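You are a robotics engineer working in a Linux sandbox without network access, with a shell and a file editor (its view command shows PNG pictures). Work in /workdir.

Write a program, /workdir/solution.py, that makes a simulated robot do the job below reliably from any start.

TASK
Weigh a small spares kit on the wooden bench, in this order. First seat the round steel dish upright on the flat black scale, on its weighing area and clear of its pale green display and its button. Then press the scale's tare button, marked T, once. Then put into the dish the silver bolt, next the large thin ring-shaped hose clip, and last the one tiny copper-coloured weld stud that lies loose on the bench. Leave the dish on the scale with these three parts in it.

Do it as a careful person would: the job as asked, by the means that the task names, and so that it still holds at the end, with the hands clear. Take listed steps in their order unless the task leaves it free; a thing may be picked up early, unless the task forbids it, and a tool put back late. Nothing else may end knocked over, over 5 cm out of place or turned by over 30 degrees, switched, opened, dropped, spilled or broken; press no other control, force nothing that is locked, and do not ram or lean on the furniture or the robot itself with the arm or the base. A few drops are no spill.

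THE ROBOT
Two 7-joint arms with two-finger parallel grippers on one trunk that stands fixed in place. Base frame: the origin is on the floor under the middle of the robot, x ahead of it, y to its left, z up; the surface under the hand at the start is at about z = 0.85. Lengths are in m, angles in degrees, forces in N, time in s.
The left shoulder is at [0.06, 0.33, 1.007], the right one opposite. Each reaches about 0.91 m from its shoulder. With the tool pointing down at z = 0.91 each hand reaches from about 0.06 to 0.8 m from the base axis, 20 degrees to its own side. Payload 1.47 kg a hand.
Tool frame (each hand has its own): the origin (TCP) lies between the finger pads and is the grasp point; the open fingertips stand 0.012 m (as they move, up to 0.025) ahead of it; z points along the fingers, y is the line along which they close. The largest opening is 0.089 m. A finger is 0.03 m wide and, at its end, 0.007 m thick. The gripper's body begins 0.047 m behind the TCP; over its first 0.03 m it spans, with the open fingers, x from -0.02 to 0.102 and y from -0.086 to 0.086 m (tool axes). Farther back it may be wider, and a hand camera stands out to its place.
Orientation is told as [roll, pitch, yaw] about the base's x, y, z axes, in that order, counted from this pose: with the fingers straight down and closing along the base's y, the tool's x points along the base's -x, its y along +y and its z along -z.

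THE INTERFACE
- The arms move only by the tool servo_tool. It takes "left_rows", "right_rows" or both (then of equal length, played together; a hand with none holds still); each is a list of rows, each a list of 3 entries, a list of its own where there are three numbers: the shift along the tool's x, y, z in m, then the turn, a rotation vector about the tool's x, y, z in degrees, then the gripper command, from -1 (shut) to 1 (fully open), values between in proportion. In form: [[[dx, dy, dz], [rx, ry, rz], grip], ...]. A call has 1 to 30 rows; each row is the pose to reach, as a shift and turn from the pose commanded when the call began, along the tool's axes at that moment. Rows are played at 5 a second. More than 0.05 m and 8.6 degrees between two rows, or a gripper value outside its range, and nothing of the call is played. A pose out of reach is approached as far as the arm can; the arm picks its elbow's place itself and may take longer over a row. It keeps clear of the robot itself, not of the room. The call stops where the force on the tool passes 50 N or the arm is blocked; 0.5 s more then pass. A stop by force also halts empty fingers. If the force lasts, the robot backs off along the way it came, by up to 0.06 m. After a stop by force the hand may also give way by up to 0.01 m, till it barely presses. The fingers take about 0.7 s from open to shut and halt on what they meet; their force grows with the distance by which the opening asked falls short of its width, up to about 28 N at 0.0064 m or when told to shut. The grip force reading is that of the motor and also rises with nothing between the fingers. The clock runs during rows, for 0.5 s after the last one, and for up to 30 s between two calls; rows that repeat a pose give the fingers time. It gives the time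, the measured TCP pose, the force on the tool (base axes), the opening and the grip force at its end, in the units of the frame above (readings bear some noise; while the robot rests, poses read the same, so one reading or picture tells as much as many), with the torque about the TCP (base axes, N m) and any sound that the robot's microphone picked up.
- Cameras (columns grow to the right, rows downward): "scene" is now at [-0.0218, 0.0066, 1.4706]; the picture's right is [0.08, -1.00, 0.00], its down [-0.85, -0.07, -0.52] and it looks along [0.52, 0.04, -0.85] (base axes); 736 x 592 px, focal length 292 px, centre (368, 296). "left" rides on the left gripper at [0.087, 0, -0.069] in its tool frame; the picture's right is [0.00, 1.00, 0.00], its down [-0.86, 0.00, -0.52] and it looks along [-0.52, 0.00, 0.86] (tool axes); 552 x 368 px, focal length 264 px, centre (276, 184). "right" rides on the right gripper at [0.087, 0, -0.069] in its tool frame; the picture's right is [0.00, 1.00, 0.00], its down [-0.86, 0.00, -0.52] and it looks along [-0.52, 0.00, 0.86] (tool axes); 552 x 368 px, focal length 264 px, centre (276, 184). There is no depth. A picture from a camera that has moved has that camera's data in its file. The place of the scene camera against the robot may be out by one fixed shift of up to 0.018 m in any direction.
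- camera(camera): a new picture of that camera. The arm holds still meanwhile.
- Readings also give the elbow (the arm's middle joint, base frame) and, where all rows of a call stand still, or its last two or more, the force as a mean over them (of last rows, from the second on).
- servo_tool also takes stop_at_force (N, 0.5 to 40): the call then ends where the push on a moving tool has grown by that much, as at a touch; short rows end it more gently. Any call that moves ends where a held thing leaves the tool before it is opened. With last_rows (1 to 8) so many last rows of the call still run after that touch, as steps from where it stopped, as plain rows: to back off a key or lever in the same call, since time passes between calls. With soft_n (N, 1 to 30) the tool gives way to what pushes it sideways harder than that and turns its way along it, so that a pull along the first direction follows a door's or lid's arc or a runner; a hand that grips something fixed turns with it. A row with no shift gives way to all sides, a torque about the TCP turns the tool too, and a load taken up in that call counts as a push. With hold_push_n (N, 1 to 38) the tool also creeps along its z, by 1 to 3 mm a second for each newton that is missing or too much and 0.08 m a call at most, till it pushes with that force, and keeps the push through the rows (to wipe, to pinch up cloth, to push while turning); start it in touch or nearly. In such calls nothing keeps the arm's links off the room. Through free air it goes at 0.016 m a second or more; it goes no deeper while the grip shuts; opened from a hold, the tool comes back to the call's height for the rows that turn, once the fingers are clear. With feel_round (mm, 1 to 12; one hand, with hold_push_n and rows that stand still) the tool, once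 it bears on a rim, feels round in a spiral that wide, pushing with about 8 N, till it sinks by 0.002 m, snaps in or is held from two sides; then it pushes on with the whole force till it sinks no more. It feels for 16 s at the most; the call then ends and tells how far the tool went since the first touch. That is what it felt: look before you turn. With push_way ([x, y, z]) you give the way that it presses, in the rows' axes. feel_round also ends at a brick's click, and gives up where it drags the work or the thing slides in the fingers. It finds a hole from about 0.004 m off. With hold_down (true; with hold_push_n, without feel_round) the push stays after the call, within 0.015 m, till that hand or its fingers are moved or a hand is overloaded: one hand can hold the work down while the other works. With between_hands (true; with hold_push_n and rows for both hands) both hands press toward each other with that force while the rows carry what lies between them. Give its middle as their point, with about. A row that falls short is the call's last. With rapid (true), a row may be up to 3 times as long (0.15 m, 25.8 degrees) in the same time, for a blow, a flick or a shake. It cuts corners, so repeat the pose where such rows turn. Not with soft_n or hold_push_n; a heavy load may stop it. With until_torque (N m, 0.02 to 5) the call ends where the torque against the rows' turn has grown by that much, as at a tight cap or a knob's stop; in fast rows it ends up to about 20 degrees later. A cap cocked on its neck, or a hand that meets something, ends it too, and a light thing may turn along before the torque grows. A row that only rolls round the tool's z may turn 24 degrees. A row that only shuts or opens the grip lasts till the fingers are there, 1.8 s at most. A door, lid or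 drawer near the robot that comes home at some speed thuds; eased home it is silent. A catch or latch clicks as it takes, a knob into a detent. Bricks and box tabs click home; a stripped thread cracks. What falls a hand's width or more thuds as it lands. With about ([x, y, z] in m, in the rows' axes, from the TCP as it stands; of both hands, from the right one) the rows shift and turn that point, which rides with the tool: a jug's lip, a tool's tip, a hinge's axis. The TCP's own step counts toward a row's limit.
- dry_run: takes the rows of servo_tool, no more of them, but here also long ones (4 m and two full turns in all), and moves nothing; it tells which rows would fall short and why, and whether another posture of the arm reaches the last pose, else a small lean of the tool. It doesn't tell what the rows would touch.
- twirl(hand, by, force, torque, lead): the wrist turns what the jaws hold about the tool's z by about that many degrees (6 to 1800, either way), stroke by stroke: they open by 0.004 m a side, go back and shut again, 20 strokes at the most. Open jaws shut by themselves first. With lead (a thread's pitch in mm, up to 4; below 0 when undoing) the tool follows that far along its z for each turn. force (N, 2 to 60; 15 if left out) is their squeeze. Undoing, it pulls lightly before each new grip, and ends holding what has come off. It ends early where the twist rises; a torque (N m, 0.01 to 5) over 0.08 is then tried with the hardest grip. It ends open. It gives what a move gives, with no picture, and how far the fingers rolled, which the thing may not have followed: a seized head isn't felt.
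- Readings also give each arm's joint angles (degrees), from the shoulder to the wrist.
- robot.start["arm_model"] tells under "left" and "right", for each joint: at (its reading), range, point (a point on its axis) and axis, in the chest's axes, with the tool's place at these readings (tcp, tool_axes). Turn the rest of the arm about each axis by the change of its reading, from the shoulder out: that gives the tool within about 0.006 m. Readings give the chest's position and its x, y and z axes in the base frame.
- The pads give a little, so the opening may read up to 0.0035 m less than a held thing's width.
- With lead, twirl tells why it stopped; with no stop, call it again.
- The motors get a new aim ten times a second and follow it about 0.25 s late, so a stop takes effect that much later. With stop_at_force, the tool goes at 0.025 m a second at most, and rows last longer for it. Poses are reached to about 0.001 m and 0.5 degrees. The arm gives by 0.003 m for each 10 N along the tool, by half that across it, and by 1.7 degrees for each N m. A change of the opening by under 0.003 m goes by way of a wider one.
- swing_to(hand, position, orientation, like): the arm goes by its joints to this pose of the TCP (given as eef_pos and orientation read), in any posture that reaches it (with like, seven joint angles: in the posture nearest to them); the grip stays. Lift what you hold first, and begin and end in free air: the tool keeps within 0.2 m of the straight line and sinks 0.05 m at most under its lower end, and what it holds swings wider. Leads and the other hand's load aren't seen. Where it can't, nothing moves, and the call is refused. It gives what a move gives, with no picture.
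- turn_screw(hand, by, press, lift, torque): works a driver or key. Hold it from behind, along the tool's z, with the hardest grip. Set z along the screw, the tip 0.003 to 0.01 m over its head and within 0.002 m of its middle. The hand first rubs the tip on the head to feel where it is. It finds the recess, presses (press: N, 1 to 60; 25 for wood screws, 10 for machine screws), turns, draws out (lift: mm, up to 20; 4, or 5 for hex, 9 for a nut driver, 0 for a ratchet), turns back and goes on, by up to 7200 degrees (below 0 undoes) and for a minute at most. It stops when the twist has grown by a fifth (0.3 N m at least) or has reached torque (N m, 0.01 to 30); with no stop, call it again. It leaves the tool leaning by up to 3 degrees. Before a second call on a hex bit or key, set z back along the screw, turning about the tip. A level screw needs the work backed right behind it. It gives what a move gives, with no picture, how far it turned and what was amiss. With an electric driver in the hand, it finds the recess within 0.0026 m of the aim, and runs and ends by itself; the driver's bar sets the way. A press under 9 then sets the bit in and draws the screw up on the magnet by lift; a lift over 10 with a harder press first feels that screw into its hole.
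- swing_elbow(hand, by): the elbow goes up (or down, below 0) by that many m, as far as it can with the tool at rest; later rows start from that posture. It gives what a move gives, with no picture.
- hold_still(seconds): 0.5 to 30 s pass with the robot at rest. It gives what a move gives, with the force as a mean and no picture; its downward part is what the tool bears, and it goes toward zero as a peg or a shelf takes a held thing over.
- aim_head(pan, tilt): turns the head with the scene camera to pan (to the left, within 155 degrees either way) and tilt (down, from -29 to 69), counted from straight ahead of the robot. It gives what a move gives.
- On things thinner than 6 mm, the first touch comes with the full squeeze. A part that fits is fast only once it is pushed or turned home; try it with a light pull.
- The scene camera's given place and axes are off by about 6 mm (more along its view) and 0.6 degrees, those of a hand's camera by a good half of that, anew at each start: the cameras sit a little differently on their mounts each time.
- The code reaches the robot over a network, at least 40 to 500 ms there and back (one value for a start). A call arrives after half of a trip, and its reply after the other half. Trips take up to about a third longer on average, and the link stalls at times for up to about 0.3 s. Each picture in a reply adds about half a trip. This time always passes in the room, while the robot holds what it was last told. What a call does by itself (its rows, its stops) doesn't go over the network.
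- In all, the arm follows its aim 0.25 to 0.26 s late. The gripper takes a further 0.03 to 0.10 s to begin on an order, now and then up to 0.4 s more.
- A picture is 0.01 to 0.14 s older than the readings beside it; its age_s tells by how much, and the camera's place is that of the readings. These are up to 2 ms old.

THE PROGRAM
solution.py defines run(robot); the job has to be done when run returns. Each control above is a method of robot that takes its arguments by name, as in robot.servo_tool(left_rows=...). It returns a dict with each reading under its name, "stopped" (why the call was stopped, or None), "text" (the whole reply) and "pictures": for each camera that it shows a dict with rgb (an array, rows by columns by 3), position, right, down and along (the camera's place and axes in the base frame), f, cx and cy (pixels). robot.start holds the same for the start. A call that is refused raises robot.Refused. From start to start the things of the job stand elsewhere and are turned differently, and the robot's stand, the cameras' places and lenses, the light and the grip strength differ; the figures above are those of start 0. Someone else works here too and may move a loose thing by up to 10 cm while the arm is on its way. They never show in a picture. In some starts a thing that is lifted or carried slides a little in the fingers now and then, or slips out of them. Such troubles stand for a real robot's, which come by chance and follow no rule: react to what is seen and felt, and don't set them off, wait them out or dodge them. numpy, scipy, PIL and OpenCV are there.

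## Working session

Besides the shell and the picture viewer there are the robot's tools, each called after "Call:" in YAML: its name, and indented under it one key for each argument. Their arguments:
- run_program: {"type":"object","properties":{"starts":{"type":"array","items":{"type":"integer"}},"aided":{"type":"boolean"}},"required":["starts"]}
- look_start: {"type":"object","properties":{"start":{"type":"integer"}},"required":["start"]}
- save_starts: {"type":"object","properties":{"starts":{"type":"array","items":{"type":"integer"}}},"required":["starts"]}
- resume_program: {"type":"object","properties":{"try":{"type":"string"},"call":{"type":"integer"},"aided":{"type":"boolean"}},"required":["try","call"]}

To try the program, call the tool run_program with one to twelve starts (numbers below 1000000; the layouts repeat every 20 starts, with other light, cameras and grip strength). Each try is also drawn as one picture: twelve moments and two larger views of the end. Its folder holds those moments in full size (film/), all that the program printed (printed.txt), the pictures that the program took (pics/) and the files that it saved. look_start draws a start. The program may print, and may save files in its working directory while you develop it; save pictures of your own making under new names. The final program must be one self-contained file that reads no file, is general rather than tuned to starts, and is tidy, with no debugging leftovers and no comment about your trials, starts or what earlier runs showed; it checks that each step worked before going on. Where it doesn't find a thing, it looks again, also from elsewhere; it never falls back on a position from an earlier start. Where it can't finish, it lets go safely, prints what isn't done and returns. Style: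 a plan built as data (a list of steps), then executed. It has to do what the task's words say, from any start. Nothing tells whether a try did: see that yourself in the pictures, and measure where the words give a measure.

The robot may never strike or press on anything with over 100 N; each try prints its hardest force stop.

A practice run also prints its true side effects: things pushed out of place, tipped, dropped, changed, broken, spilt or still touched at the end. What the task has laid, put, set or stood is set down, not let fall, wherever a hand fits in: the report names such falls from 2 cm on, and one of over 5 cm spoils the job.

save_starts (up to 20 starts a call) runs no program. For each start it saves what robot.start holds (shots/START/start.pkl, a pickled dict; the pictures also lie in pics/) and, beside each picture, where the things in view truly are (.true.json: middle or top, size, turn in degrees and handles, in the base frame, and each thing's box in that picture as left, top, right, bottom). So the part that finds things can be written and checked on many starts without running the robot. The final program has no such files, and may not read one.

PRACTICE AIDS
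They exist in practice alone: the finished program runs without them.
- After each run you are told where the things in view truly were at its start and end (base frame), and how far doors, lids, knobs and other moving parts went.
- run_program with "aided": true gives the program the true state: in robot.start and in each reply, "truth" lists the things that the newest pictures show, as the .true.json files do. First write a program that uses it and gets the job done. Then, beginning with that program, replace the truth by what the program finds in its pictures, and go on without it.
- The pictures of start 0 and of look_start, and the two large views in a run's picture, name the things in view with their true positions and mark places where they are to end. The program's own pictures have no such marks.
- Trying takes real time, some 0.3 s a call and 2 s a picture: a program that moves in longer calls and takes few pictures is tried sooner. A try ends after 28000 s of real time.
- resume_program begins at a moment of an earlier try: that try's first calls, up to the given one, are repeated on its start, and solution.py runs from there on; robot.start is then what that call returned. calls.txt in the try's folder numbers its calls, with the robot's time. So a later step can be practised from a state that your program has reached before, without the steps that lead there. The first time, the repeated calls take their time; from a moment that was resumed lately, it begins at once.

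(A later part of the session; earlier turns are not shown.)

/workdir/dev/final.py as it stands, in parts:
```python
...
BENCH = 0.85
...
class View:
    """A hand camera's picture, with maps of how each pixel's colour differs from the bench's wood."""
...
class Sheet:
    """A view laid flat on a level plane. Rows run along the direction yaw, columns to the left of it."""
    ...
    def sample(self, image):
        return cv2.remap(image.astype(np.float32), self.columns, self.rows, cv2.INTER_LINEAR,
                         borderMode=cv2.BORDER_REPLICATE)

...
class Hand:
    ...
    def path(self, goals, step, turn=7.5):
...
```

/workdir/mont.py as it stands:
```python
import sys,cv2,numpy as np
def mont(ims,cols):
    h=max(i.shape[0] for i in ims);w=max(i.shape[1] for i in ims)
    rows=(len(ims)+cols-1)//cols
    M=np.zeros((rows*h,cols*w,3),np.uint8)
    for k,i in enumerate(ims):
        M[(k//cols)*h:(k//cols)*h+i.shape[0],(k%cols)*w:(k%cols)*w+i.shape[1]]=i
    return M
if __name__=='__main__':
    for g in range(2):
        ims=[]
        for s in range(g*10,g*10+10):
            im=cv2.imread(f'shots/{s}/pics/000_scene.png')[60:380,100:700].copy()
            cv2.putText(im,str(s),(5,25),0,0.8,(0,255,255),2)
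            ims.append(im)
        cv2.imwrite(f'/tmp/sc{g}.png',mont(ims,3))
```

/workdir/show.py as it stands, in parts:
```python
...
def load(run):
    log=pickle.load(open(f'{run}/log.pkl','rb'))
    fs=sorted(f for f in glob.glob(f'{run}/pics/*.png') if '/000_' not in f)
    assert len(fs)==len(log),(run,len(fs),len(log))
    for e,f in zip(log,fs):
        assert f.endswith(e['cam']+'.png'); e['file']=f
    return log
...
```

```bash
cd /workdir && for s in 0 2 4 6 8 10 11 12 15 16 18 19; do echo "== $s"; grep -E "FAULT|Done|Stopped|: the |: it |: no |: a " runs/018_start$s/out.txt | grep -v "^[0-9]" | cut -c1-150 | uniq -c | head -24; done; cat dev/spy.py; cat show.py last.py
```

```text
== 0
      1 seat the dish on the scale: the dish is not where it was seen
      1      FAULT dish [-0.113  0.085]
      1 seat the dish on the scale: it slipped out of the fingers
      1 Done: seat the dish on the scale; the scale reads 300 g
      1 Done: press the tare button; the scale reads 0 g
      1      FAULT bolt [-0.037  0.071]
      1 put the bolt into the dish: it slipped out of the fingers
      1 put the bolt into the dish: the bolt is not where it was seen
      1 Done: put the bolt into the dish; the scale reads 25 g
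      1      FAULT hose clip [-0.024 -0.077]
      1 put the hose clip into the dish: it slipped out of the fingers
      1 Done: put the hose clip into the dish; the scale reads 39 g
      1      FAULT weld stud [-0.032 -0.099]
      1 put the weld stud into the dish: it slipped out of the fingers
      1 Done: put the weld stud into the dish; the scale reads 40 g
      1 Done: leave the dish on the scale; the scale reads 40 g
== 2
      1      FAULT dish [-0.094  0.177]
      1 seat the dish on the scale: it slipped out of the fingers
      1 seat the dish on the scale: the dish is not where it was seen
      1 Done: seat the dish on the scale; the scale reads 300 g
      1 Done: press the tare button; the scale reads 0 g
      1      FAULT bolt [-0.041  0.096]
      1 put the bolt into the dish: it slipped out of the fingers
      1 Done: put the bolt into the dish; the scale reads 42 g
      1      FAULT hose clip [-0.044  0.12 ]
      1 put the hose clip into the dish: it slipped out of the fingers
      1 Done: put the hose clip into the dish; the scale reads 60 g
      1      FAULT weld stud [-0.016 -0.067]
      1 put the weld stud into the dish: it slipped out of the fingers
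      1 Done: put the weld stud into the dish; the scale reads 62 g
      1 Done: leave the dish on the scale; the scale reads 62 g
== 4
      1      FAULT dish [-0.097  0.194]
      1 seat the dish on the scale: it slipped out of the fingers
      1 Done: seat the dish on the scale; the scale reads 300 g
      1 Done: press the tare button; the scale reads 0 g
      1      FAULT bolt [-0.044  0.12 ]
      1 put the bolt into the dish: it slipped out of the fingers
      1 Done: put the bolt into the dish; the scale reads 42 g
      1      FAULT hose clip [-0.012  0.066]
      1 put the hose clip into the dish: it slipped out of the fingers
      1 Done: put the hose clip into the dish; the scale reads 60 g
      1      FAULT weld stud [-0.024 -0.083]
      1 put the weld stud into the dish: it slipped out of the fingers
      1 Done: put the weld stud into the dish; the scale reads 62 g
      1 Done: leave the dish on the scale; the scale reads 62 g
== 6
      1      FAULT dish [-0.202  0.248]
      1 seat the dish on the scale: it slipped out of the fingers
      1 Done: seat the dish on the scale; the scale reads 300 g
      1 Done: press the tare button; the scale reads 0 g
      1      FAULT bolt [-0.04  -0.096]
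      1 put the bolt into the dish: it slipped out of the fingers
      2 put the bolt into the dish: the bolt is not where it was seen
      1 put the bolt into the dish: the bolt is nowhere to be seen
      1 put the bolt into the dish: the bolt is not where it was seen
      2 put the bolt into the dish: the hand met something on its way down
      1 put the bolt into the dish: the bolt is nowhere to be seen
      2 put the bolt into the dish: the bolt is not where it was seen
      1 put the bolt into the dish: the fingers did not close on the bolt
      1 put the bolt into the dish: the bolt is not where it was seen
      1 Stopped, as 12 tries did not do it. Not done: put the bolt into the dish; put the hose clip into the dish; put the weld stud into the dish; leave the 
== 8
      1      FAULT dish [-0.086  0.149]
      1 seat the dish on the scale: it slipped out of the fingers
      1 Done: seat the dish on the scale; the scale reads 300 g
      1 Done: press the tare button; the scale reads 0 g
      1 put the bolt into the dish: the bolt is not where it was seen
      1      FAULT bolt [-0.039  0.096]
      1 put the bolt into the dish: it slipped out of the fingers
      1 Done: put the bolt into the dish; the scale reads 42 g
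      1      FAULT hose clip [-0.044  0.12 ]
      1 put the hose clip into the dish: it slipped out of the fingers
      1 put the hose clip into the dish: the hose clip is not where it was seen
      2 put the hose clip into the dish: the hose clip is nowhere to be seen
      1 put the hose clip into the dish: the hose clip is not where it was seen
      2 put the hose clip into the dish: the hose clip is nowhere to be seen
      2 put the hose clip into the dish: the hose clip is not where it was seen
      1 put the hose clip into the dish: the hose clip is nowhere to be seen
      2 put the hose clip into the dish: the hose clip is not where it was seen
      1 Stopped, as 12 tries did not do it. Not done: put the hose clip into the dish; put the weld stud into the dish; leave the dish on the scale
== 10
      1      FAULT dish [-0.056  0.065]
      1 seat the dish on the scale: it slipped out of the fingers
      1 Done: seat the dish on the scale; the scale reads 300 g
      1 Done: press the tare button; the scale reads 0 g
      1      FAULT bolt [-0.04   0.097]
      1 put the bolt into the dish: it slipped out of the fingers
      1 Done: put the bolt into the dish; the scale reads 18 g
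      1      FAULT hose clip [-0.035 -0.098]
      1 put the hose clip into the dish: it slipped out of the fingers
      1 put the hose clip into the dish: a finger came down on something
      1 Done: put the hose clip into the dish; the scale reads 36 g
      1      FAULT weld stud [-0.023  0.055]
      1 put the weld stud into the dish: it slipped out of the fingers
      1 Done: put the weld stud into the dish; the scale reads 38 g
      1 Done: leave the dish on the scale; the scale reads 38 g
== 11
      1 seat the dish on the scale: the dish is not where it was seen
      1      FAULT dish [-0.064  0.126]
      1 seat the dish on the scale: it slipped out of the fingers
      1 Done: seat the dish on the scale; the scale reads 300 g
      1 Done: press the tare button; the scale reads 0 g
      1      FAULT bolt [-0.033  0.048]
      1 put the bolt into the dish: it slipped out of the fingers
      2 put the bolt into the dish: the bolt is nowhere to be seen
      1 Done: put the bolt into the dish; the scale reads 42 g
      1      FAULT hose clip [-0.035 -0.098]
      1 put the hose clip into the dish: it slipped out of the fingers
      1 Done: put the hose clip into the dish; the scale reads 60 g
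      1      FAULT weld stud [-0.045 -0.12 ]
      1 put the weld stud into the dish: it slipped out of the fingers
      1 put the weld stud into the dish: the weld stud is nowhere to be seen
      1 put the weld stud into the dish: the fingers did not close on the weld stud
      2 put the weld stud into the dish: the weld stud is nowhere to be seen
      1 put the weld stud into the dish: the weld stud is not where it was seen
      1 put the weld stud into the dish: the fingers did not close on the weld stud
      1 put the weld stud into the dish: the weld stud is not where it was seen
      1 put the weld stud into the dish: the weld stud is nowhere to be seen
      1 put the weld stud into the dish: the weld stud is not where it was seen
      2 put the weld stud into the dish: the weld stud is nowhere to be seen
      1 Stopped, as 12 tries did not do it. Not done: put the weld stud into the dish; leave the dish on the scale
== 12
      1      FAULT dish [-0.086  0.137]
      1 seat the dish on the scale: it slipped out of the fingers
      1 Done: seat the dish on the scale; the scale reads 300 g
      1 Done: press the tare button; the scale reads 0 g
      1      FAULT bolt [-0.04   0.078]
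      1 put the bolt into the dish: it slipped out of the fingers
      1 Done: put the bolt into the dish; the scale reads 42 g
      1      FAULT hose clip [-0.015 -0.058]
      1 put the hose clip into the dish: it slipped out of the fingers
      1 Done: put the hose clip into the dish; the scale reads 60 g
      1      FAULT weld stud [-0.031  0.075]
      1 put the weld stud into the dish: it slipped out of the fingers
      1 put the weld stud into the dish: the dish's floor is not where it was seen
      1 Done: put the weld stud into the dish; the scale reads 62 g
      1 Done: leave the dish on the scale; the scale reads 62 g
== 15
      1      FAULT dish [-0.069  0.047]
      1 seat the dish on the scale: it slipped out of the fingers
      2 seat the dish on the scale: the dish is not where it was seen
      1 Done: seat the dish on the scale; the scale reads 300 g
      1 Done: press the tare button; the scale reads 0 g
      1      FAULT bolt [-0.037  0.073]
      1 put the bolt into the dish: it slipped out of the fingers
      1 Done: put the bolt into the dish; the scale reads 26 g
      1 put the hose clip into the dish: it slipped out of the fingers
      1      FAULT hose clip [-0.045 -0.12 ]
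      2 put the hose clip into the dish: it slipped out of the fingers
      1 Done: put the hose clip into the dish; the scale reads 31 g
      1      FAULT weld stud [-0.032 -0.098]
      1 put the weld stud into the dish: it slipped out of the fingers
      1 Done: put the weld stud into the dish; the scale reads 32 g
      1 Done: leave the dish on the scale; the scale reads 32 g
== 16
      1      FAULT dish [-0.094  0.193]
      1 seat the dish on the scale: it slipped out of the fingers
      1 Done: seat the dish on the scale; the scale reads 300 g
      1 Done: press the tare button; the scale reads 0 g
      1      FAULT bolt [-0.039  0.072]
      1 put the bolt into the dish: it slipped out of the fingers
      1 Done: put the bolt into the dish; the scale reads 42 g
      1      FAULT hose clip [-0.015  0.064]
      1 put the hose clip into the dish: it slipped out of the fingers
      1 Done: put the hose clip into the dish; the scale reads 49 g
      1      FAULT weld stud [-0.01  -0.055]
      1 put the weld stud into the dish: it slipped out of the fingers
      1 Done: put the weld stud into the dish; the scale reads 51 g
      1 Done: leave the dish on the scale; the scale reads 51 g
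== 18
      1      FAULT dish [-0.2    0.133]
      1 seat the dish on the scale: it slipped out of the fingers
      1 Done: seat the dish on the scale; the scale reads 300 g
      1 Done: press the tare button; the scale reads 0 g
      1      FAULT bolt [-0.042  0.096]
      1 put the bolt into the dish: it slipped out of the fingers
      1 Done: put the bolt into the dish; the scale reads 42 g
      1      FAULT hose clip [-0.014 -0.056]
      1 put the hose clip into the dish: it slipped out of the fingers
      1 Done: put the hose clip into the dish; the scale reads 60 g
      1      FAULT weld stud [-0.016 -0.066]
      1 put the weld stud into the dish: it slipped out of the fingers
      1 put the weld stud into the dish: the weld stud is not where it was seen
      1 Done: put the weld stud into the dish; the scale reads 62 g
      1 Done: leave the dish on the scale; the scale reads 62 g
== 19
      1 seat the dish on the scale: the dish is not where it was seen
      1      FAULT dish [-0.063  0.011]
      1 seat the dish on the scale: it slipped out of the fingers
      1 Done: seat the dish on the scale; the scale reads 300 g
      1 press the tare button: the arm fell short of a pose
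      1 Done: press the tare button; the scale reads 0 g
      1      FAULT bolt [-0.043  0.12 ]
      1 put the bolt into the dish: it slipped out of the fingers
      1 Done: put the bolt into the dish; the scale reads 42 g
      1      FAULT hose clip [-0.035 -0.097]
      1 put the hose clip into the dish: it slipped out of the fingers
      1 Done: put the hose clip into the dish; the scale reads 60 g
      1      FAULT weld stud [-0.025 -0.083]
      1 put the weld stud into the dish: it slipped out of the fingers
      1 put the weld stud into the dish: the weld stud is nowhere to be seen
      1 put the weld stud into the dish: the fingers did not close on the weld stud
      1 put the weld stud into the dish: the hand met something on its way down
      3 put the weld stud into the dish: the weld stud is not where it was seen
      1 put the weld stud into the dish: the fingers did not close on the weld stud
      1 put the weld stud into the dish: a finger came down on something
      1 put the weld stud into the dish: the hand met something on its way down
      2 put the weld stud into the dish: a finger came down on something
      1 Stopped, as 12 tries did not do it. Not done: put the weld stud into the dish; leave the dish on the scale


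# ======== development harness (not part of the final program)
import pickle, sys, contextlib, traceback, time
class Spy:
    def __init__(s,robot):
        s.r=robot; s.start=robot.start; s.Refused=robot.Refused; s.T={}; s.last=dict(robot.start); s.n=0; s.log=[]
        s.note(robot.start)
    def note(s,rep):
        for t in rep.get('truth') or []:
            o=s.T.get(t['name']); s.T[t['name']]=t
            if o and 'centre' in t and t['name'] not in('tub lid','tub','parts dish','parts scale pan','parts scale tare button') and np.linalg.norm(np.subtract(o['centre'],t['centre']))>0.004:
                print('     truth',s.n,t['name'],o['centre'],'->',t['centre'],t.get('yaw'),t.get('tilt'))
    def where(s):
        f=sys._getframe(2); names=[]; thing=''
        while f:
            if f.f_code.co_name not in('run','_run','call','<module>','carry_out','play','look'): names.append(f.f_code.co_name)
            for k in('thing','part'):
                if not thing and hasattr(f.f_locals.get(k),'name'): thing=f.f_locals[k].name
            if f.f_code.co_name=='run': break
            f=f.f_back
        return '<'.join(names[:3])+(':'+thing if thing else '')
    def __getattr__(s,k):
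        def call(**kw):
            w=s.where(); s.n+=1; rep=getattr(s.r,k)(**kw); s.note(rep)
            if k=='camera':
                c=kw['camera']; pic={a:b for a,b in rep['pictures'][c].items() if a!='rgb'}
                s.log.append(dict(n=s.n,tag=w,cam=c,pic=pic,truth=rep.get('truth'),known=dict(s.T),width=s.last.get(c+'_grip_width')))
                print(s.n,'pic',len(s.log)-1,c,w)
            elif k=='dry_run':
                if 'every row' not in rep['text']: print(s.n,'DRY',rep['text'][:220])
            else:
                s.last.update(rep); h=kw.get('hand') or ('left' if 'left_rows' in kw else 'right')
                extra=[l[:140] for l in rep['text'].split('\n') if not l.startswith(('t:','left_','right_','chest','head','left joints','right joints','taken'))]
                print(s.n,rep['t'],h,w,rep[h+'_eef_pos'],[round(a) for a in rep[h+'_orientation']],'w',rep[h+'_grip_width'],'gf',rep[h+'_grip_force'],'F',rep[h+'_wrist_force'],[round(j) for j in rep[h+'_joint angles']],*extra)
            return rep
        return call
_run=run
_find=Cell.find
def _spy_find(self,thing,view,near=None,reach=0.32):
    f=_find(self,thing,view,near,reach)
    print('     find',thing.name,reach,[(s.xy.round(3).tolist(),round(float(s.yaw)),round(float(s.score),2),s.base) for s in f]); return f
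Cell.find=_spy_find
_insp=Cell.inspect_scale
def _spy_insp(self):
    _insp(self); print('     SCALE',self.scale.xy.round(4),round(self.scale.yaw,1),self.grams,'g offset',round(self.dish_offset,4),round(float(self.seen[DISH].score),2) if DISH in self.seen else None)
Cell.inspect_scale=_spy_insp
_cal=Cell.calibrate
def _spy_cal(self,hand):
    _cal(self,hand); print('     CAL',hand.name,(1000*hand.camera_shift).round(1))
Cell.calibrate=_spy_cal
def run(robot):
    try:
        with open('out.txt','w') as f, contextlib.redirect_stdout(f):
            spy=Spy(robot)
            try: _run(spy)
            except Exception: traceback.print_exc(file=f); raise
    finally:
        pickle.dump(spy.log,open('log.pkl','wb'))
        L=open('out.txt').read().split('\n')
        print(' | '.join(l.split(': ',1)[0][-22:]+':'+l.split(': ',1)[-1][:50] for l in L if l[:1].isalpha() and not l.startswith('Done')),[l[6:] for l in L if l.startswith('Done')][-1:],len(spy.log))
import sys,pickle,cv2,numpy as np,glob
from mont import mont
def load(run):
    log=pickle.load(open(f'{run}/log.pkl','rb'))
    fs=sorted(f for f in glob.glob(f'{run}/pics/*.png') if '/000_' not in f)
    assert len(fs)==len(log),(run,len(fs),len(log))
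    for e,f in zip(log,fs):
        assert f.endswith(e['cam']+'.png'); e['file']=f
    return log
if __name__=='__main__':
    run=sys.argv[1]; a,b=int(sys.argv[2]),int(sys.argv[3]); cols=int(sys.argv[4]) if len(sys.argv)>4 else 3
    ims=[]
    for e in load(run)[a:b]:
        im=cv2.imread(e['file'])
        if e['cam']=='scene': im=im[60:428,92:644].copy()
        cv2.putText(im,f"{e['n']} {e['cam']} {e['tag']}",(5,20),0,0.6,(0,255,255),2); ims.append(im)
    cv2.imwrite('/tmp/h.png',mont(ims,cols))
import sys,glob,cv2
from mont import mont
ims=[]
for r in sorted(glob.glob(f'runs/{sys.argv[1]}_*'),key=lambda r:int(r.split('start')[1])):
    f=sorted(glob.glob(r+'/pics/*.png'))[-1]; im=cv2.imread(f)[60:340,126:426].copy(); im=cv2.resize(cv2.rotate(im,cv2.ROTATE_180),None,fx=1.25,fy=1.25)
    cv2.putText(im,r.split('_')[1],(5,20),0,0.6,(0,255,255),2); ims.append(im)
cv2.imwrite('/tmp/h.png',mont(ims,4))
```

```bash
cd /workdir && python3 last.py 018; ls runs/018_start0 runs/018_start0/film
```

```text
runs/018_start0:
calls.txt
film
film.png
log.pkl
out.txt
pics
printed.txt
solution.py

runs/018_start0/film:
00_0s.png
01_22s.png
02_49s.png
03_69s.png
04_88s.png
05_106s.png
06_139s.png
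07_168s.png
08_199s.png
09_236s.png
10_282s.png
11_330s.png
```

View /tmp/h.png

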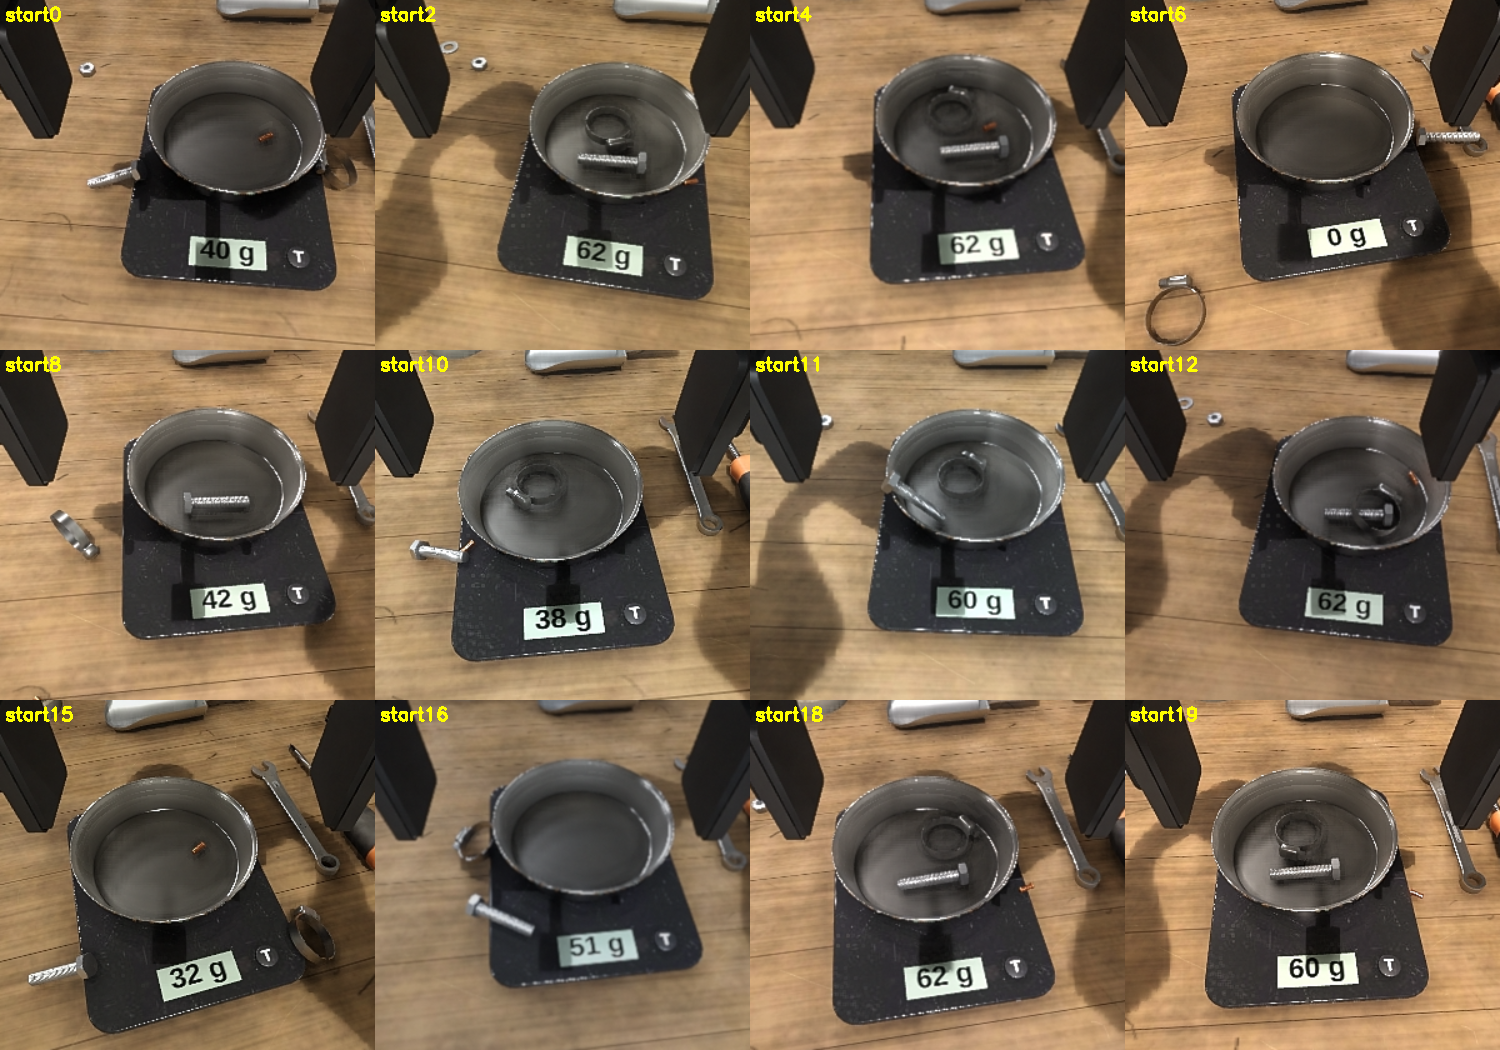

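```bash
cd /workdir && for r in $(ls runs | grep -E "^0(0[5-9]|1[0-7])_"); do if [ -f runs/$r/out.txt ]; then n=$(grep -c "slipped out" runs/$r/out.txt); if [ $n -gt 0 ]; then echo "$r $(grep "slipped out" runs/$r/out.txt | cut -c1-26 | tr '\n' ';')"; fi; fi; done; ls runs | grep -E "^0(0[5-9]|1[0-7])_" | wc -l; ls runs | cut -c1-3 | uniq -c
```

```text
007_start11 press the tare button: it ;press the tare button: it ;press the tare button: it ;press the tare button: it ;press the tare button: it ;press the tare button: it ;press the tare button: it ;press the tare button: it ;
007_start19 press the tare button: it ;press the tare button: it ;press the tare button: it ;press the tare button: it ;press the tare button: it ;press the tare button: it ;press the tare button: it ;press the tare button: it ;
009_start16 put the bolt into the dish;
009_start17 put the bolt into the dish;
010_start20 put the bolt into the dish;put the bolt into the dish;put the bolt into the dish;put the hose clip into the;put the hose clip into the;
010_start22 put the bolt into the dish;
010_start24 put the bolt into the dish;
010_start30 seat the dish on the scale;put the bolt into the dish;
015_start26 put the hose clip into the;
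015_start63 put the bolt into the dish;
015_start69 put the hose clip into the;put the hose clip into the;
015_start76 put the bolt into the dish;
017_start143 put the bolt into the dish;put the bolt into the dish;
017_start47 put the hose clip into the;put the hose clip into the;
017_start63 put the bolt into the dish;
64
      1 002
      1 003
      1 004
      2 005
      9 006
      2 007
      4 008
      8 009
     12 010
      2 012
     12 015
      1 016
     12 017
     12 018
```

```bash
cd /workdir && grep -B6 -A1 "slipped out" runs/017_*/out.txt | grep -v "find\|pic" | sed 's/runs\///; s/\/out.txt//' | cut -c1-260 | head -60
```

```text
017_start143-     truth 62 bolt [0.478, 0.145, 0.859] -> [0.475, 0.144, 0.896] -102.0 0
017_start143-62 122.1 right move<add_part:bolt [0.4757, 0.1453, 0.9126] [0, 0, -101] w 0.0094 gf 22.8 F [0.8, -0.4, -1.0] [74, 40, -37, 77, 24, 71, -44]
017_start143-     truth 63 bolt [0.475, 0.144, 0.896] -> [0.596, 0.071, 0.856] -122.0 120
017_start143-63 124.8 right move<add_part:bolt [0.6268, 0.0349, 0.9499] [3, 2, -90] w 0.0002 gf 18.7 F [1.3, -1.8, 0.0] [52, 46, -35, 61, 25, 77, -68] stopped in row 10 (right hand): the held thing left the tool; the commanded pose is now the measured one
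017_start143:put the bolt into the dish: it slipped out of the fingers
017_start143-64 126.0 right move<let_go<withdraw [0.6226, 0.0359, 0.9988] [3, 2, -90] w 0.0002 gf 18.9 F [-0.5, 0.7, -0.2] [50, 45, -34, 53, 24, 84, -67]
--
017_start143-     truth 79 bolt [0.597, 0.07, 0.856] -> [0.595, 0.071, 0.895] -125.0 116
017_start143-79 153.9 right move<add_part:bolt [0.5957, 0.0686, 0.9151] [0, 0, -122] w 0.0094 gf 22.5 F [-0.1, 0.7, -0.5] [58, 50, -38, 61, 29, 78, -34]
017_start143-     truth 80 bolt [0.595, 0.071, 0.895] -> [0.64, -0.068, 0.897] -65.0 142
017_start143-80 156.7 right move<add_part:bolt [0.6485, -0.0665, 0.9464] [0, 0, -90] w 0.0029 gf 1.9 F [0.6, -0.3, -0.2] [46, 41, -35, 68, 23, 77, -78]
017_start143-     truth 81 bolt [0.64, -0.068, 0.897] -> [0.636, -0.069, 0.888] -59.0 119
017_start143-81 157.8 right feel<add_part:bolt [0.6487, -0.0665, 0.9458] [0, 0, -90] w 0.0001 gf 18.5 F [0.2, 0.3, -0.9] [46, 41, -35, 68, 23, 77, -78] stopped in row 3 (right hand): the held thing left the tool; the commanded pose is now the measured one
017_start143:put the bolt into the dish: it slipped out of the fingers
017_start143-82 159.1 right move<let_go<withdraw [0.6476, -0.0659, 0.9948] [0, 0, -90] w 0.0001 gf 18.4 F [-0.3, -0.3, 0.1] [44, 41, -34, 60, 22, 85, -76]
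--
017_start47-     truth 108 hose clip [0.64, -0.194, 0.856] -> [0.643, -0.191, 0.857] -105.0 3
017_start47-108 258.4 right move<add_part:hose clip [0.6426, -0.1929, 0.9158] [0, 0, -178] w 0.0385 gf 1.8 F [-0.4, -0.2, -0.4] [17, 28, -5, 88, 3, 64, 9]
017_start47-109 259.5 right move<add_part:hose clip [0.6431, -0.1927, 0.915] [0, 0, -176] w 0.0001 gf 22.7 F [-0.7, 1.0, -0.5] [17, 28, -4, 88, 2, 64, 8] stopped in row 2 (right hand): the held thing left the tool; the commanded pose is now the measured one
017_start47:put the hose clip into the dish: it slipped out of the fingers
017_start47-110 260.9 right move<let_go<withdraw [0.6415, -0.1932, 0.9648] [0, 0, -176] w 0.0001 gf 22.8 F [0.5, 0.4, -0.4] [17, 25, -4, 84, 2, 71, 8]
--
017_start47-     truth 125 hose clip [0.644, -0.191, 0.856] -> [0.644, -0.191, 0.897] -106.0 1
017_start47-125 303.4 right move<add_part:hose clip [0.6482, -0.1924, 0.9146] [0, 0, 172] w 0.0417 gf 27.7 F [0.0, -0.2, -0.6] [16, 29, -4, 87, 2, 65, 19]
017_start47-     truth 126 hose clip [0.644, -0.191, 0.897] -> [0.648, -0.186, 0.856] -104.0 0
017_start47-126 305.8 right move<add_part:hose clip [0.6535, -0.1854, 0.924] [0, 0, -140] w 0.0 gf 20.1 F [0.3, -0.3, 0.1] [11, 30, 4, 84, -2, 67, -25] stopped in row 8 (right hand): the held thing left the tool; the commanded pose is now the measured one
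017_start47:put the hose clip into the dish: it slipped out of the fingers
017_start47-127 307.2 right move<let_go<withdraw [0.6535, -0.1847, 0.9745] [0, 0, -140] w 0.0 gf 20.5 F [0.4, 1.0, 0.3] [11, 28, 4, 78, -2, 74, -25]
--
017_start63-     truth 62 bolt [0.475, 0.146, 0.859] -> [0.475, 0.146, 0.898] -105.0 1
017_start63-62 141.1 right move<add_part:bolt [0.4757, 0.1479, 0.9148] [0, 0, -104] w 0.0096 gf 28.1 F [-0.5, 0.7, -0.7] [79, 43, -45, 76, 30, 74, -44]
017_start63-     truth 63 bolt [0.475, 0.146, 0.898] -> [0.642, -0.068, 0.931] -91.0 1
017_start63-63 144.7 right move<add_part:bolt [0.6419, -0.0666, 0.9478] [0, 0, -90] w 0.0096 gf 27.8 F [-0.5, 1.0, 0.2] [52, 43, -45, 70, 29, 79, -80]
017_start63-     truth 64 bolt [0.642, -0.068, 0.931] -> [0.628, -0.078, 0.889] -81.0 60
017_start63-64 147.0 right feel<add_part:bolt [0.643, -0.067, 0.9317] [0, 0, -90] w 0.0 gf 21.9 F [-0.5, 0.5, 0.3] [52, 43, -44, 71, 29, 76, -80] stopped in row 7 (right hand): the held thing left the tool; the commanded pose is now the measured one
017_start63:put the bolt into the dish: it slipped out of the fingers
017_start63-65 148.6 right move<let_go<withdraw [0.6429, -0.067, 0.9811] [0, 0, -90] w 0.0 gf 21.4 F [-0.1, 0.1, 0.1] [50, 42, -44, 64, 28, 84, -79]
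```

```bash
cd /workdir && cat > dev/pairs.py <<'E'
import sys,glob,cv2,numpy as np,pickle
sys.path.insert(0,'/workdir'); sys.path.insert(0,'/workdir/dev')
import show
out=[]
for r in sorted(glob.glob('runs/018_*')):
    log=show.load(r)
    ins=[e for e in log if 'inspect_scale' in e['tag']]
    for j,e in enumerate(ins):
        for b in ins[max(0,j-3):j][::-1]:
            if b['cam']==e['cam'] and np.linalg.norm(np.subtract(b['pic']['position'],e['pic']['position']))<0.004:
                ch=[n for n in('bolt','hose clip','weld stud') if n in b['known'] and n in e['known'] and np.linalg.norm(np.subtract(b['known'][n]['centre'],e['known'][n]['centre']))>0.01]
                out.append((r,b,e,ch)); break
pickle.dump(out,open('/tmp/pairs.pkl','wb'))
print(len(out)); 
for i,(r,b,e,ch) in enumerate(out): 
    if ch: print(i,r,b['n'],e['n'],ch,round(1000*np.linalg.norm(np.subtract(b['pic']['position'],e['pic']['position'])),1))
E
python3 dev/pairs.py; python3 - <<'E'
import pickle
p=pickle.load(open('/tmp/pairs.pkl','rb'))
print(list(p[0][2]['known'].keys())); print(p[0][2]['known']['bolt']); print(p[0][2]['pic'].keys())
E
```

```text
73
1 runs/018_start0 59 100 ['bolt'] 1.1
2 runs/018_start0 77 111 ['bolt'] 2.4
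3 runs/018_start0 83 127 ['bolt', 'hose clip'] 4.0
4 runs/018_start0 100 143 ['hose clip', 'weld stud'] 2.5
6 runs/018_start10 46 89 ['bolt'] 1.6
7 runs/018_start10 70 166 ['bolt', 'hose clip'] 2.0
9 runs/018_start11 57 95 ['bolt'] 1.6
10 runs/018_start11 95 187 ['hose clip'] 2.2
11 runs/018_start11 187 273 ['hose clip', 'weld stud'] 4.0
15 runs/018_start12 62 104 ['bolt'] 1.1
16 runs/018_start12 84 138 ['bolt', 'hose clip', 'weld stud'] 3.0
17 runs/018_start12 104 161 ['hose clip', 'weld stud'] 1.8
22 runs/018_start15 79 117 ['bolt'] 1.4
23 runs/018_start15 95 131 ['bolt', 'hose clip'] 1.1
24 runs/018_start15 101 148 ['bolt', 'hose clip'] 2.9
25 runs/018_start15 117 198 ['hose clip'] 0.9
26 runs/018_start15 131 216 ['hose clip', 'weld stud'] 1.7
27 runs/018_start15 148 234 ['hose clip', 'weld stud'] 2.6
28 runs/018_start16 73 112 ['bolt', 'hose clip'] 0.7
29 runs/018_start16 79 134 ['bolt', 'hose clip', 'weld stud'] 3.8
30 runs/018_start18 44 82 ['bolt'] 2.8
31 runs/018_start18 60 102 ['bolt'] 3.8
32 runs/018_start18 82 134 ['bolt', 'hose clip', 'weld stud'] 1.4
33 runs/018_start18 102 145 ['hose clip', 'weld stud'] 2.0
34 runs/018_start19 69 96 ['bolt'] 1.8
35 runs/018_start19 74 114 ['bolt'] 3.5
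36 runs/018_start19 80 130 ['bolt', 'hose clip'] 2.9
37 runs/018_start19 130 219 ['hose clip', 'weld stud'] 3.8
38 runs/018_start19 153 259 ['weld stud'] 3.0
46 runs/018_start2 68 108 ['bolt'] 2.8
47 runs/018_start2 86 126 ['bolt'] 3.0
48 runs/018_start2 92 154 ['bolt', 'hose clip'] 1.4
49 runs/018_start2 108 174 ['bolt', 'hose clip'] 0.7
50 runs/018_start2 126 194 ['hose clip', 'weld stud'] 2.1
51 runs/018_start4 48 90 ['bolt'] 2.7
52 runs/018_start4 90 148 ['bolt', 'hose clip'] 2.9
53 runs/018_start4 108 164 ['hose clip', 'weld stud'] 1.6
54 runs/018_start4 124 184 ['hose clip', 'weld stud'] 2.6
55 runs/018_start6 59 101 ['bolt'] 2.5
56 runs/018_start6 79 147 ['bolt'] 2.5
57 runs/018_start6 85 192 ['bolt'] 1.0
65 runs/018_start8 63 104 ['bolt'] 0.7
66 runs/018_start8 104 217 ['bolt', 'hose clip'] 1.9
['steel parts dish', 'parts scale pan', 'parts scale tare button', 'bolt', 'parts dish', 'hose clip', 'weld stud', 'cross screwdriver', 'parts scale', 'spanner', 'sample jug', 'nut', 'spare feed rail', 'washer', 'marker pen', 'stud scoop', 'tub lid', 'funnel', 'returns tub']
{'name': 'bolt', 'centre': [0.356, 0.231, 0.859], 'size': [0.058, 0.02, 0.017], 'yaw': 45.0, 'tilt': 0, 'foot_top_z': [0.85, 0.867]}
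dict_keys(['position', 'right', 'down', 'along', 'f', 'cx', 'cy', 'age_s'])
```

```bash
cd /workdir && cat > dev/chg.py <<'E'
import sys,cv2,numpy as np,pickle
sys.path.insert(0,'/workdir'); sys.path.insert(0,'/workdir/dev')
from final import *
from mont import mont
P=pickle.load(open('/tmp/pairs.pkl','rb'))
def V(e): return View({**{k:np.asarray(v) if isinstance(v,list) else v for k,v in e['pic'].items()},'rgb':cv2.imread(e['file'])[...,::-1]},e['width'])
def change(b,n,centre,half):
    sb,sn=(Sheet(v,centre,half,0.001,BENCH+0.008) for v in (b,n))
    lb,ln=(np.log(s.sample(cv2.GaussianBlur(s.view.rgb,(0,0),0.6))+25) for s in (sb,sn))
    k=np.ones((3,3),np.uint8)
    d=np.maximum(ln-cv2.dilate(lb,k),0)-np.maximum(cv2.erode(lb,k)-ln,0)
    return sn,d*(sb.seen&sn.seen)[...,None]
if __name__=='__main__':
    ims=[]
    for i in map(int,sys.argv[1:]):
        r,b,e,ch=P[i]; c=np.array(e['known']['parts scale pan']['centre'][:2])-[0.03,0]
        sn,d=change(V(b),V(e),c,(0.13,0.18))
        a=np.vstack([sn.sample(sn.view.rgb)[::-1,::-1],np.clip(128+d*200,0,255)[::-1,::-1]]).astype(np.uint8)[...,::-1].copy()
        cv2.putText(a,f'{i} {r[9:]}',(5,20),0,0.6,(0,255,255),2); ims.append(a)
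    cv2.imwrite('/tmp/h.png',mont(ims,4))
E
python3 dev/chg.py 1 4 7 25 28 29 55 66
```

```text
Traceback (most recent call last):
  File "/workdir/dev/chg.py", line 16, in <module>
    r,b,e,ch=P[i]; c=np.array(e['known']['parts scale pan']['centre'][:2])-[0.03,0]
                              ~~~~~~~~~~~~~~~~~~~~~~~~~~~~~^^^^^^^^^^
KeyError: 'centre'
```

View /tmp/h.png

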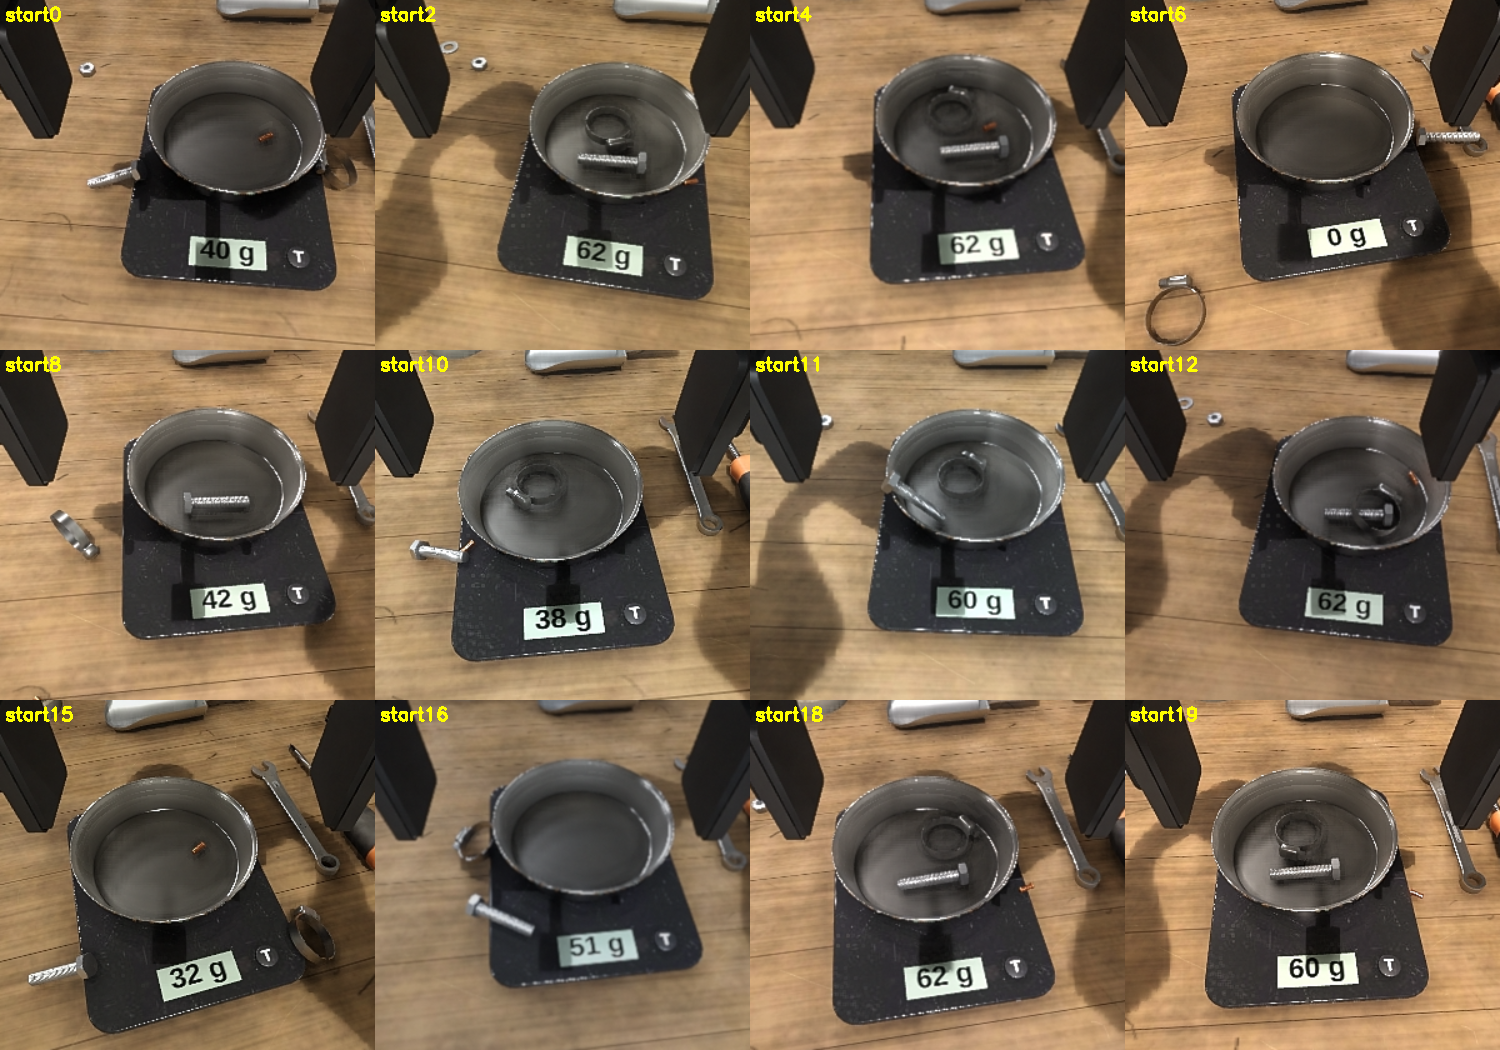

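```bash
cd /workdir && sed -i "s/e\['known'\]\['parts scale pan'\]\['centre'\]/e['known']['steel parts dish']['centre']/" dev/chg.py && python3 - <<'E'
import pickle
p=pickle.load(open('/tmp/pairs.pkl','rb'))
k=p[1][2]['known']
for n in k:
    if 'dish' in n or 'scale' in n: print(k[n])
E
python3 dev/chg.py 1 4 7 25 28 29 55 66 && echo ok
```

```text
{'name': 'steel parts dish', 'centre': [0.547, -0.041, 0.889], 'size': [0.15, 0.146, 0.042], 'yaw': -88.0, 'tilt': 0, 'foot_top_z': [0.868, 0.91]}
{'name': 'parts scale pan', 'top': [0.545, -0.04, 0.868], 'size': [0.146, 0.14], 'yaw': -90.0}
{'name': 'parts scale tare button', 'centre': [0.441, -0.095, 0.869], 'handles': [[0.441, -0.095, 0.871]], 'moves': 'slides', 'axis': [0.0, 0.0, -1.0], 'now': -0.0, 'shut_open': [0.0, 0.002]}
{'name': 'parts dish', 'top': [0.547, -0.041, 0.882], 'size': [0.094, 0.094], 'yaw': -88.0}
{'name': 'parts scale', 'centre': [0.527, -0.04, 0.859], 'size': [0.17, 0.22, 0.018], 'yaw': -90.0, 'tilt': 0, 'foot_top_z': [0.85, 0.868]}
ok
```

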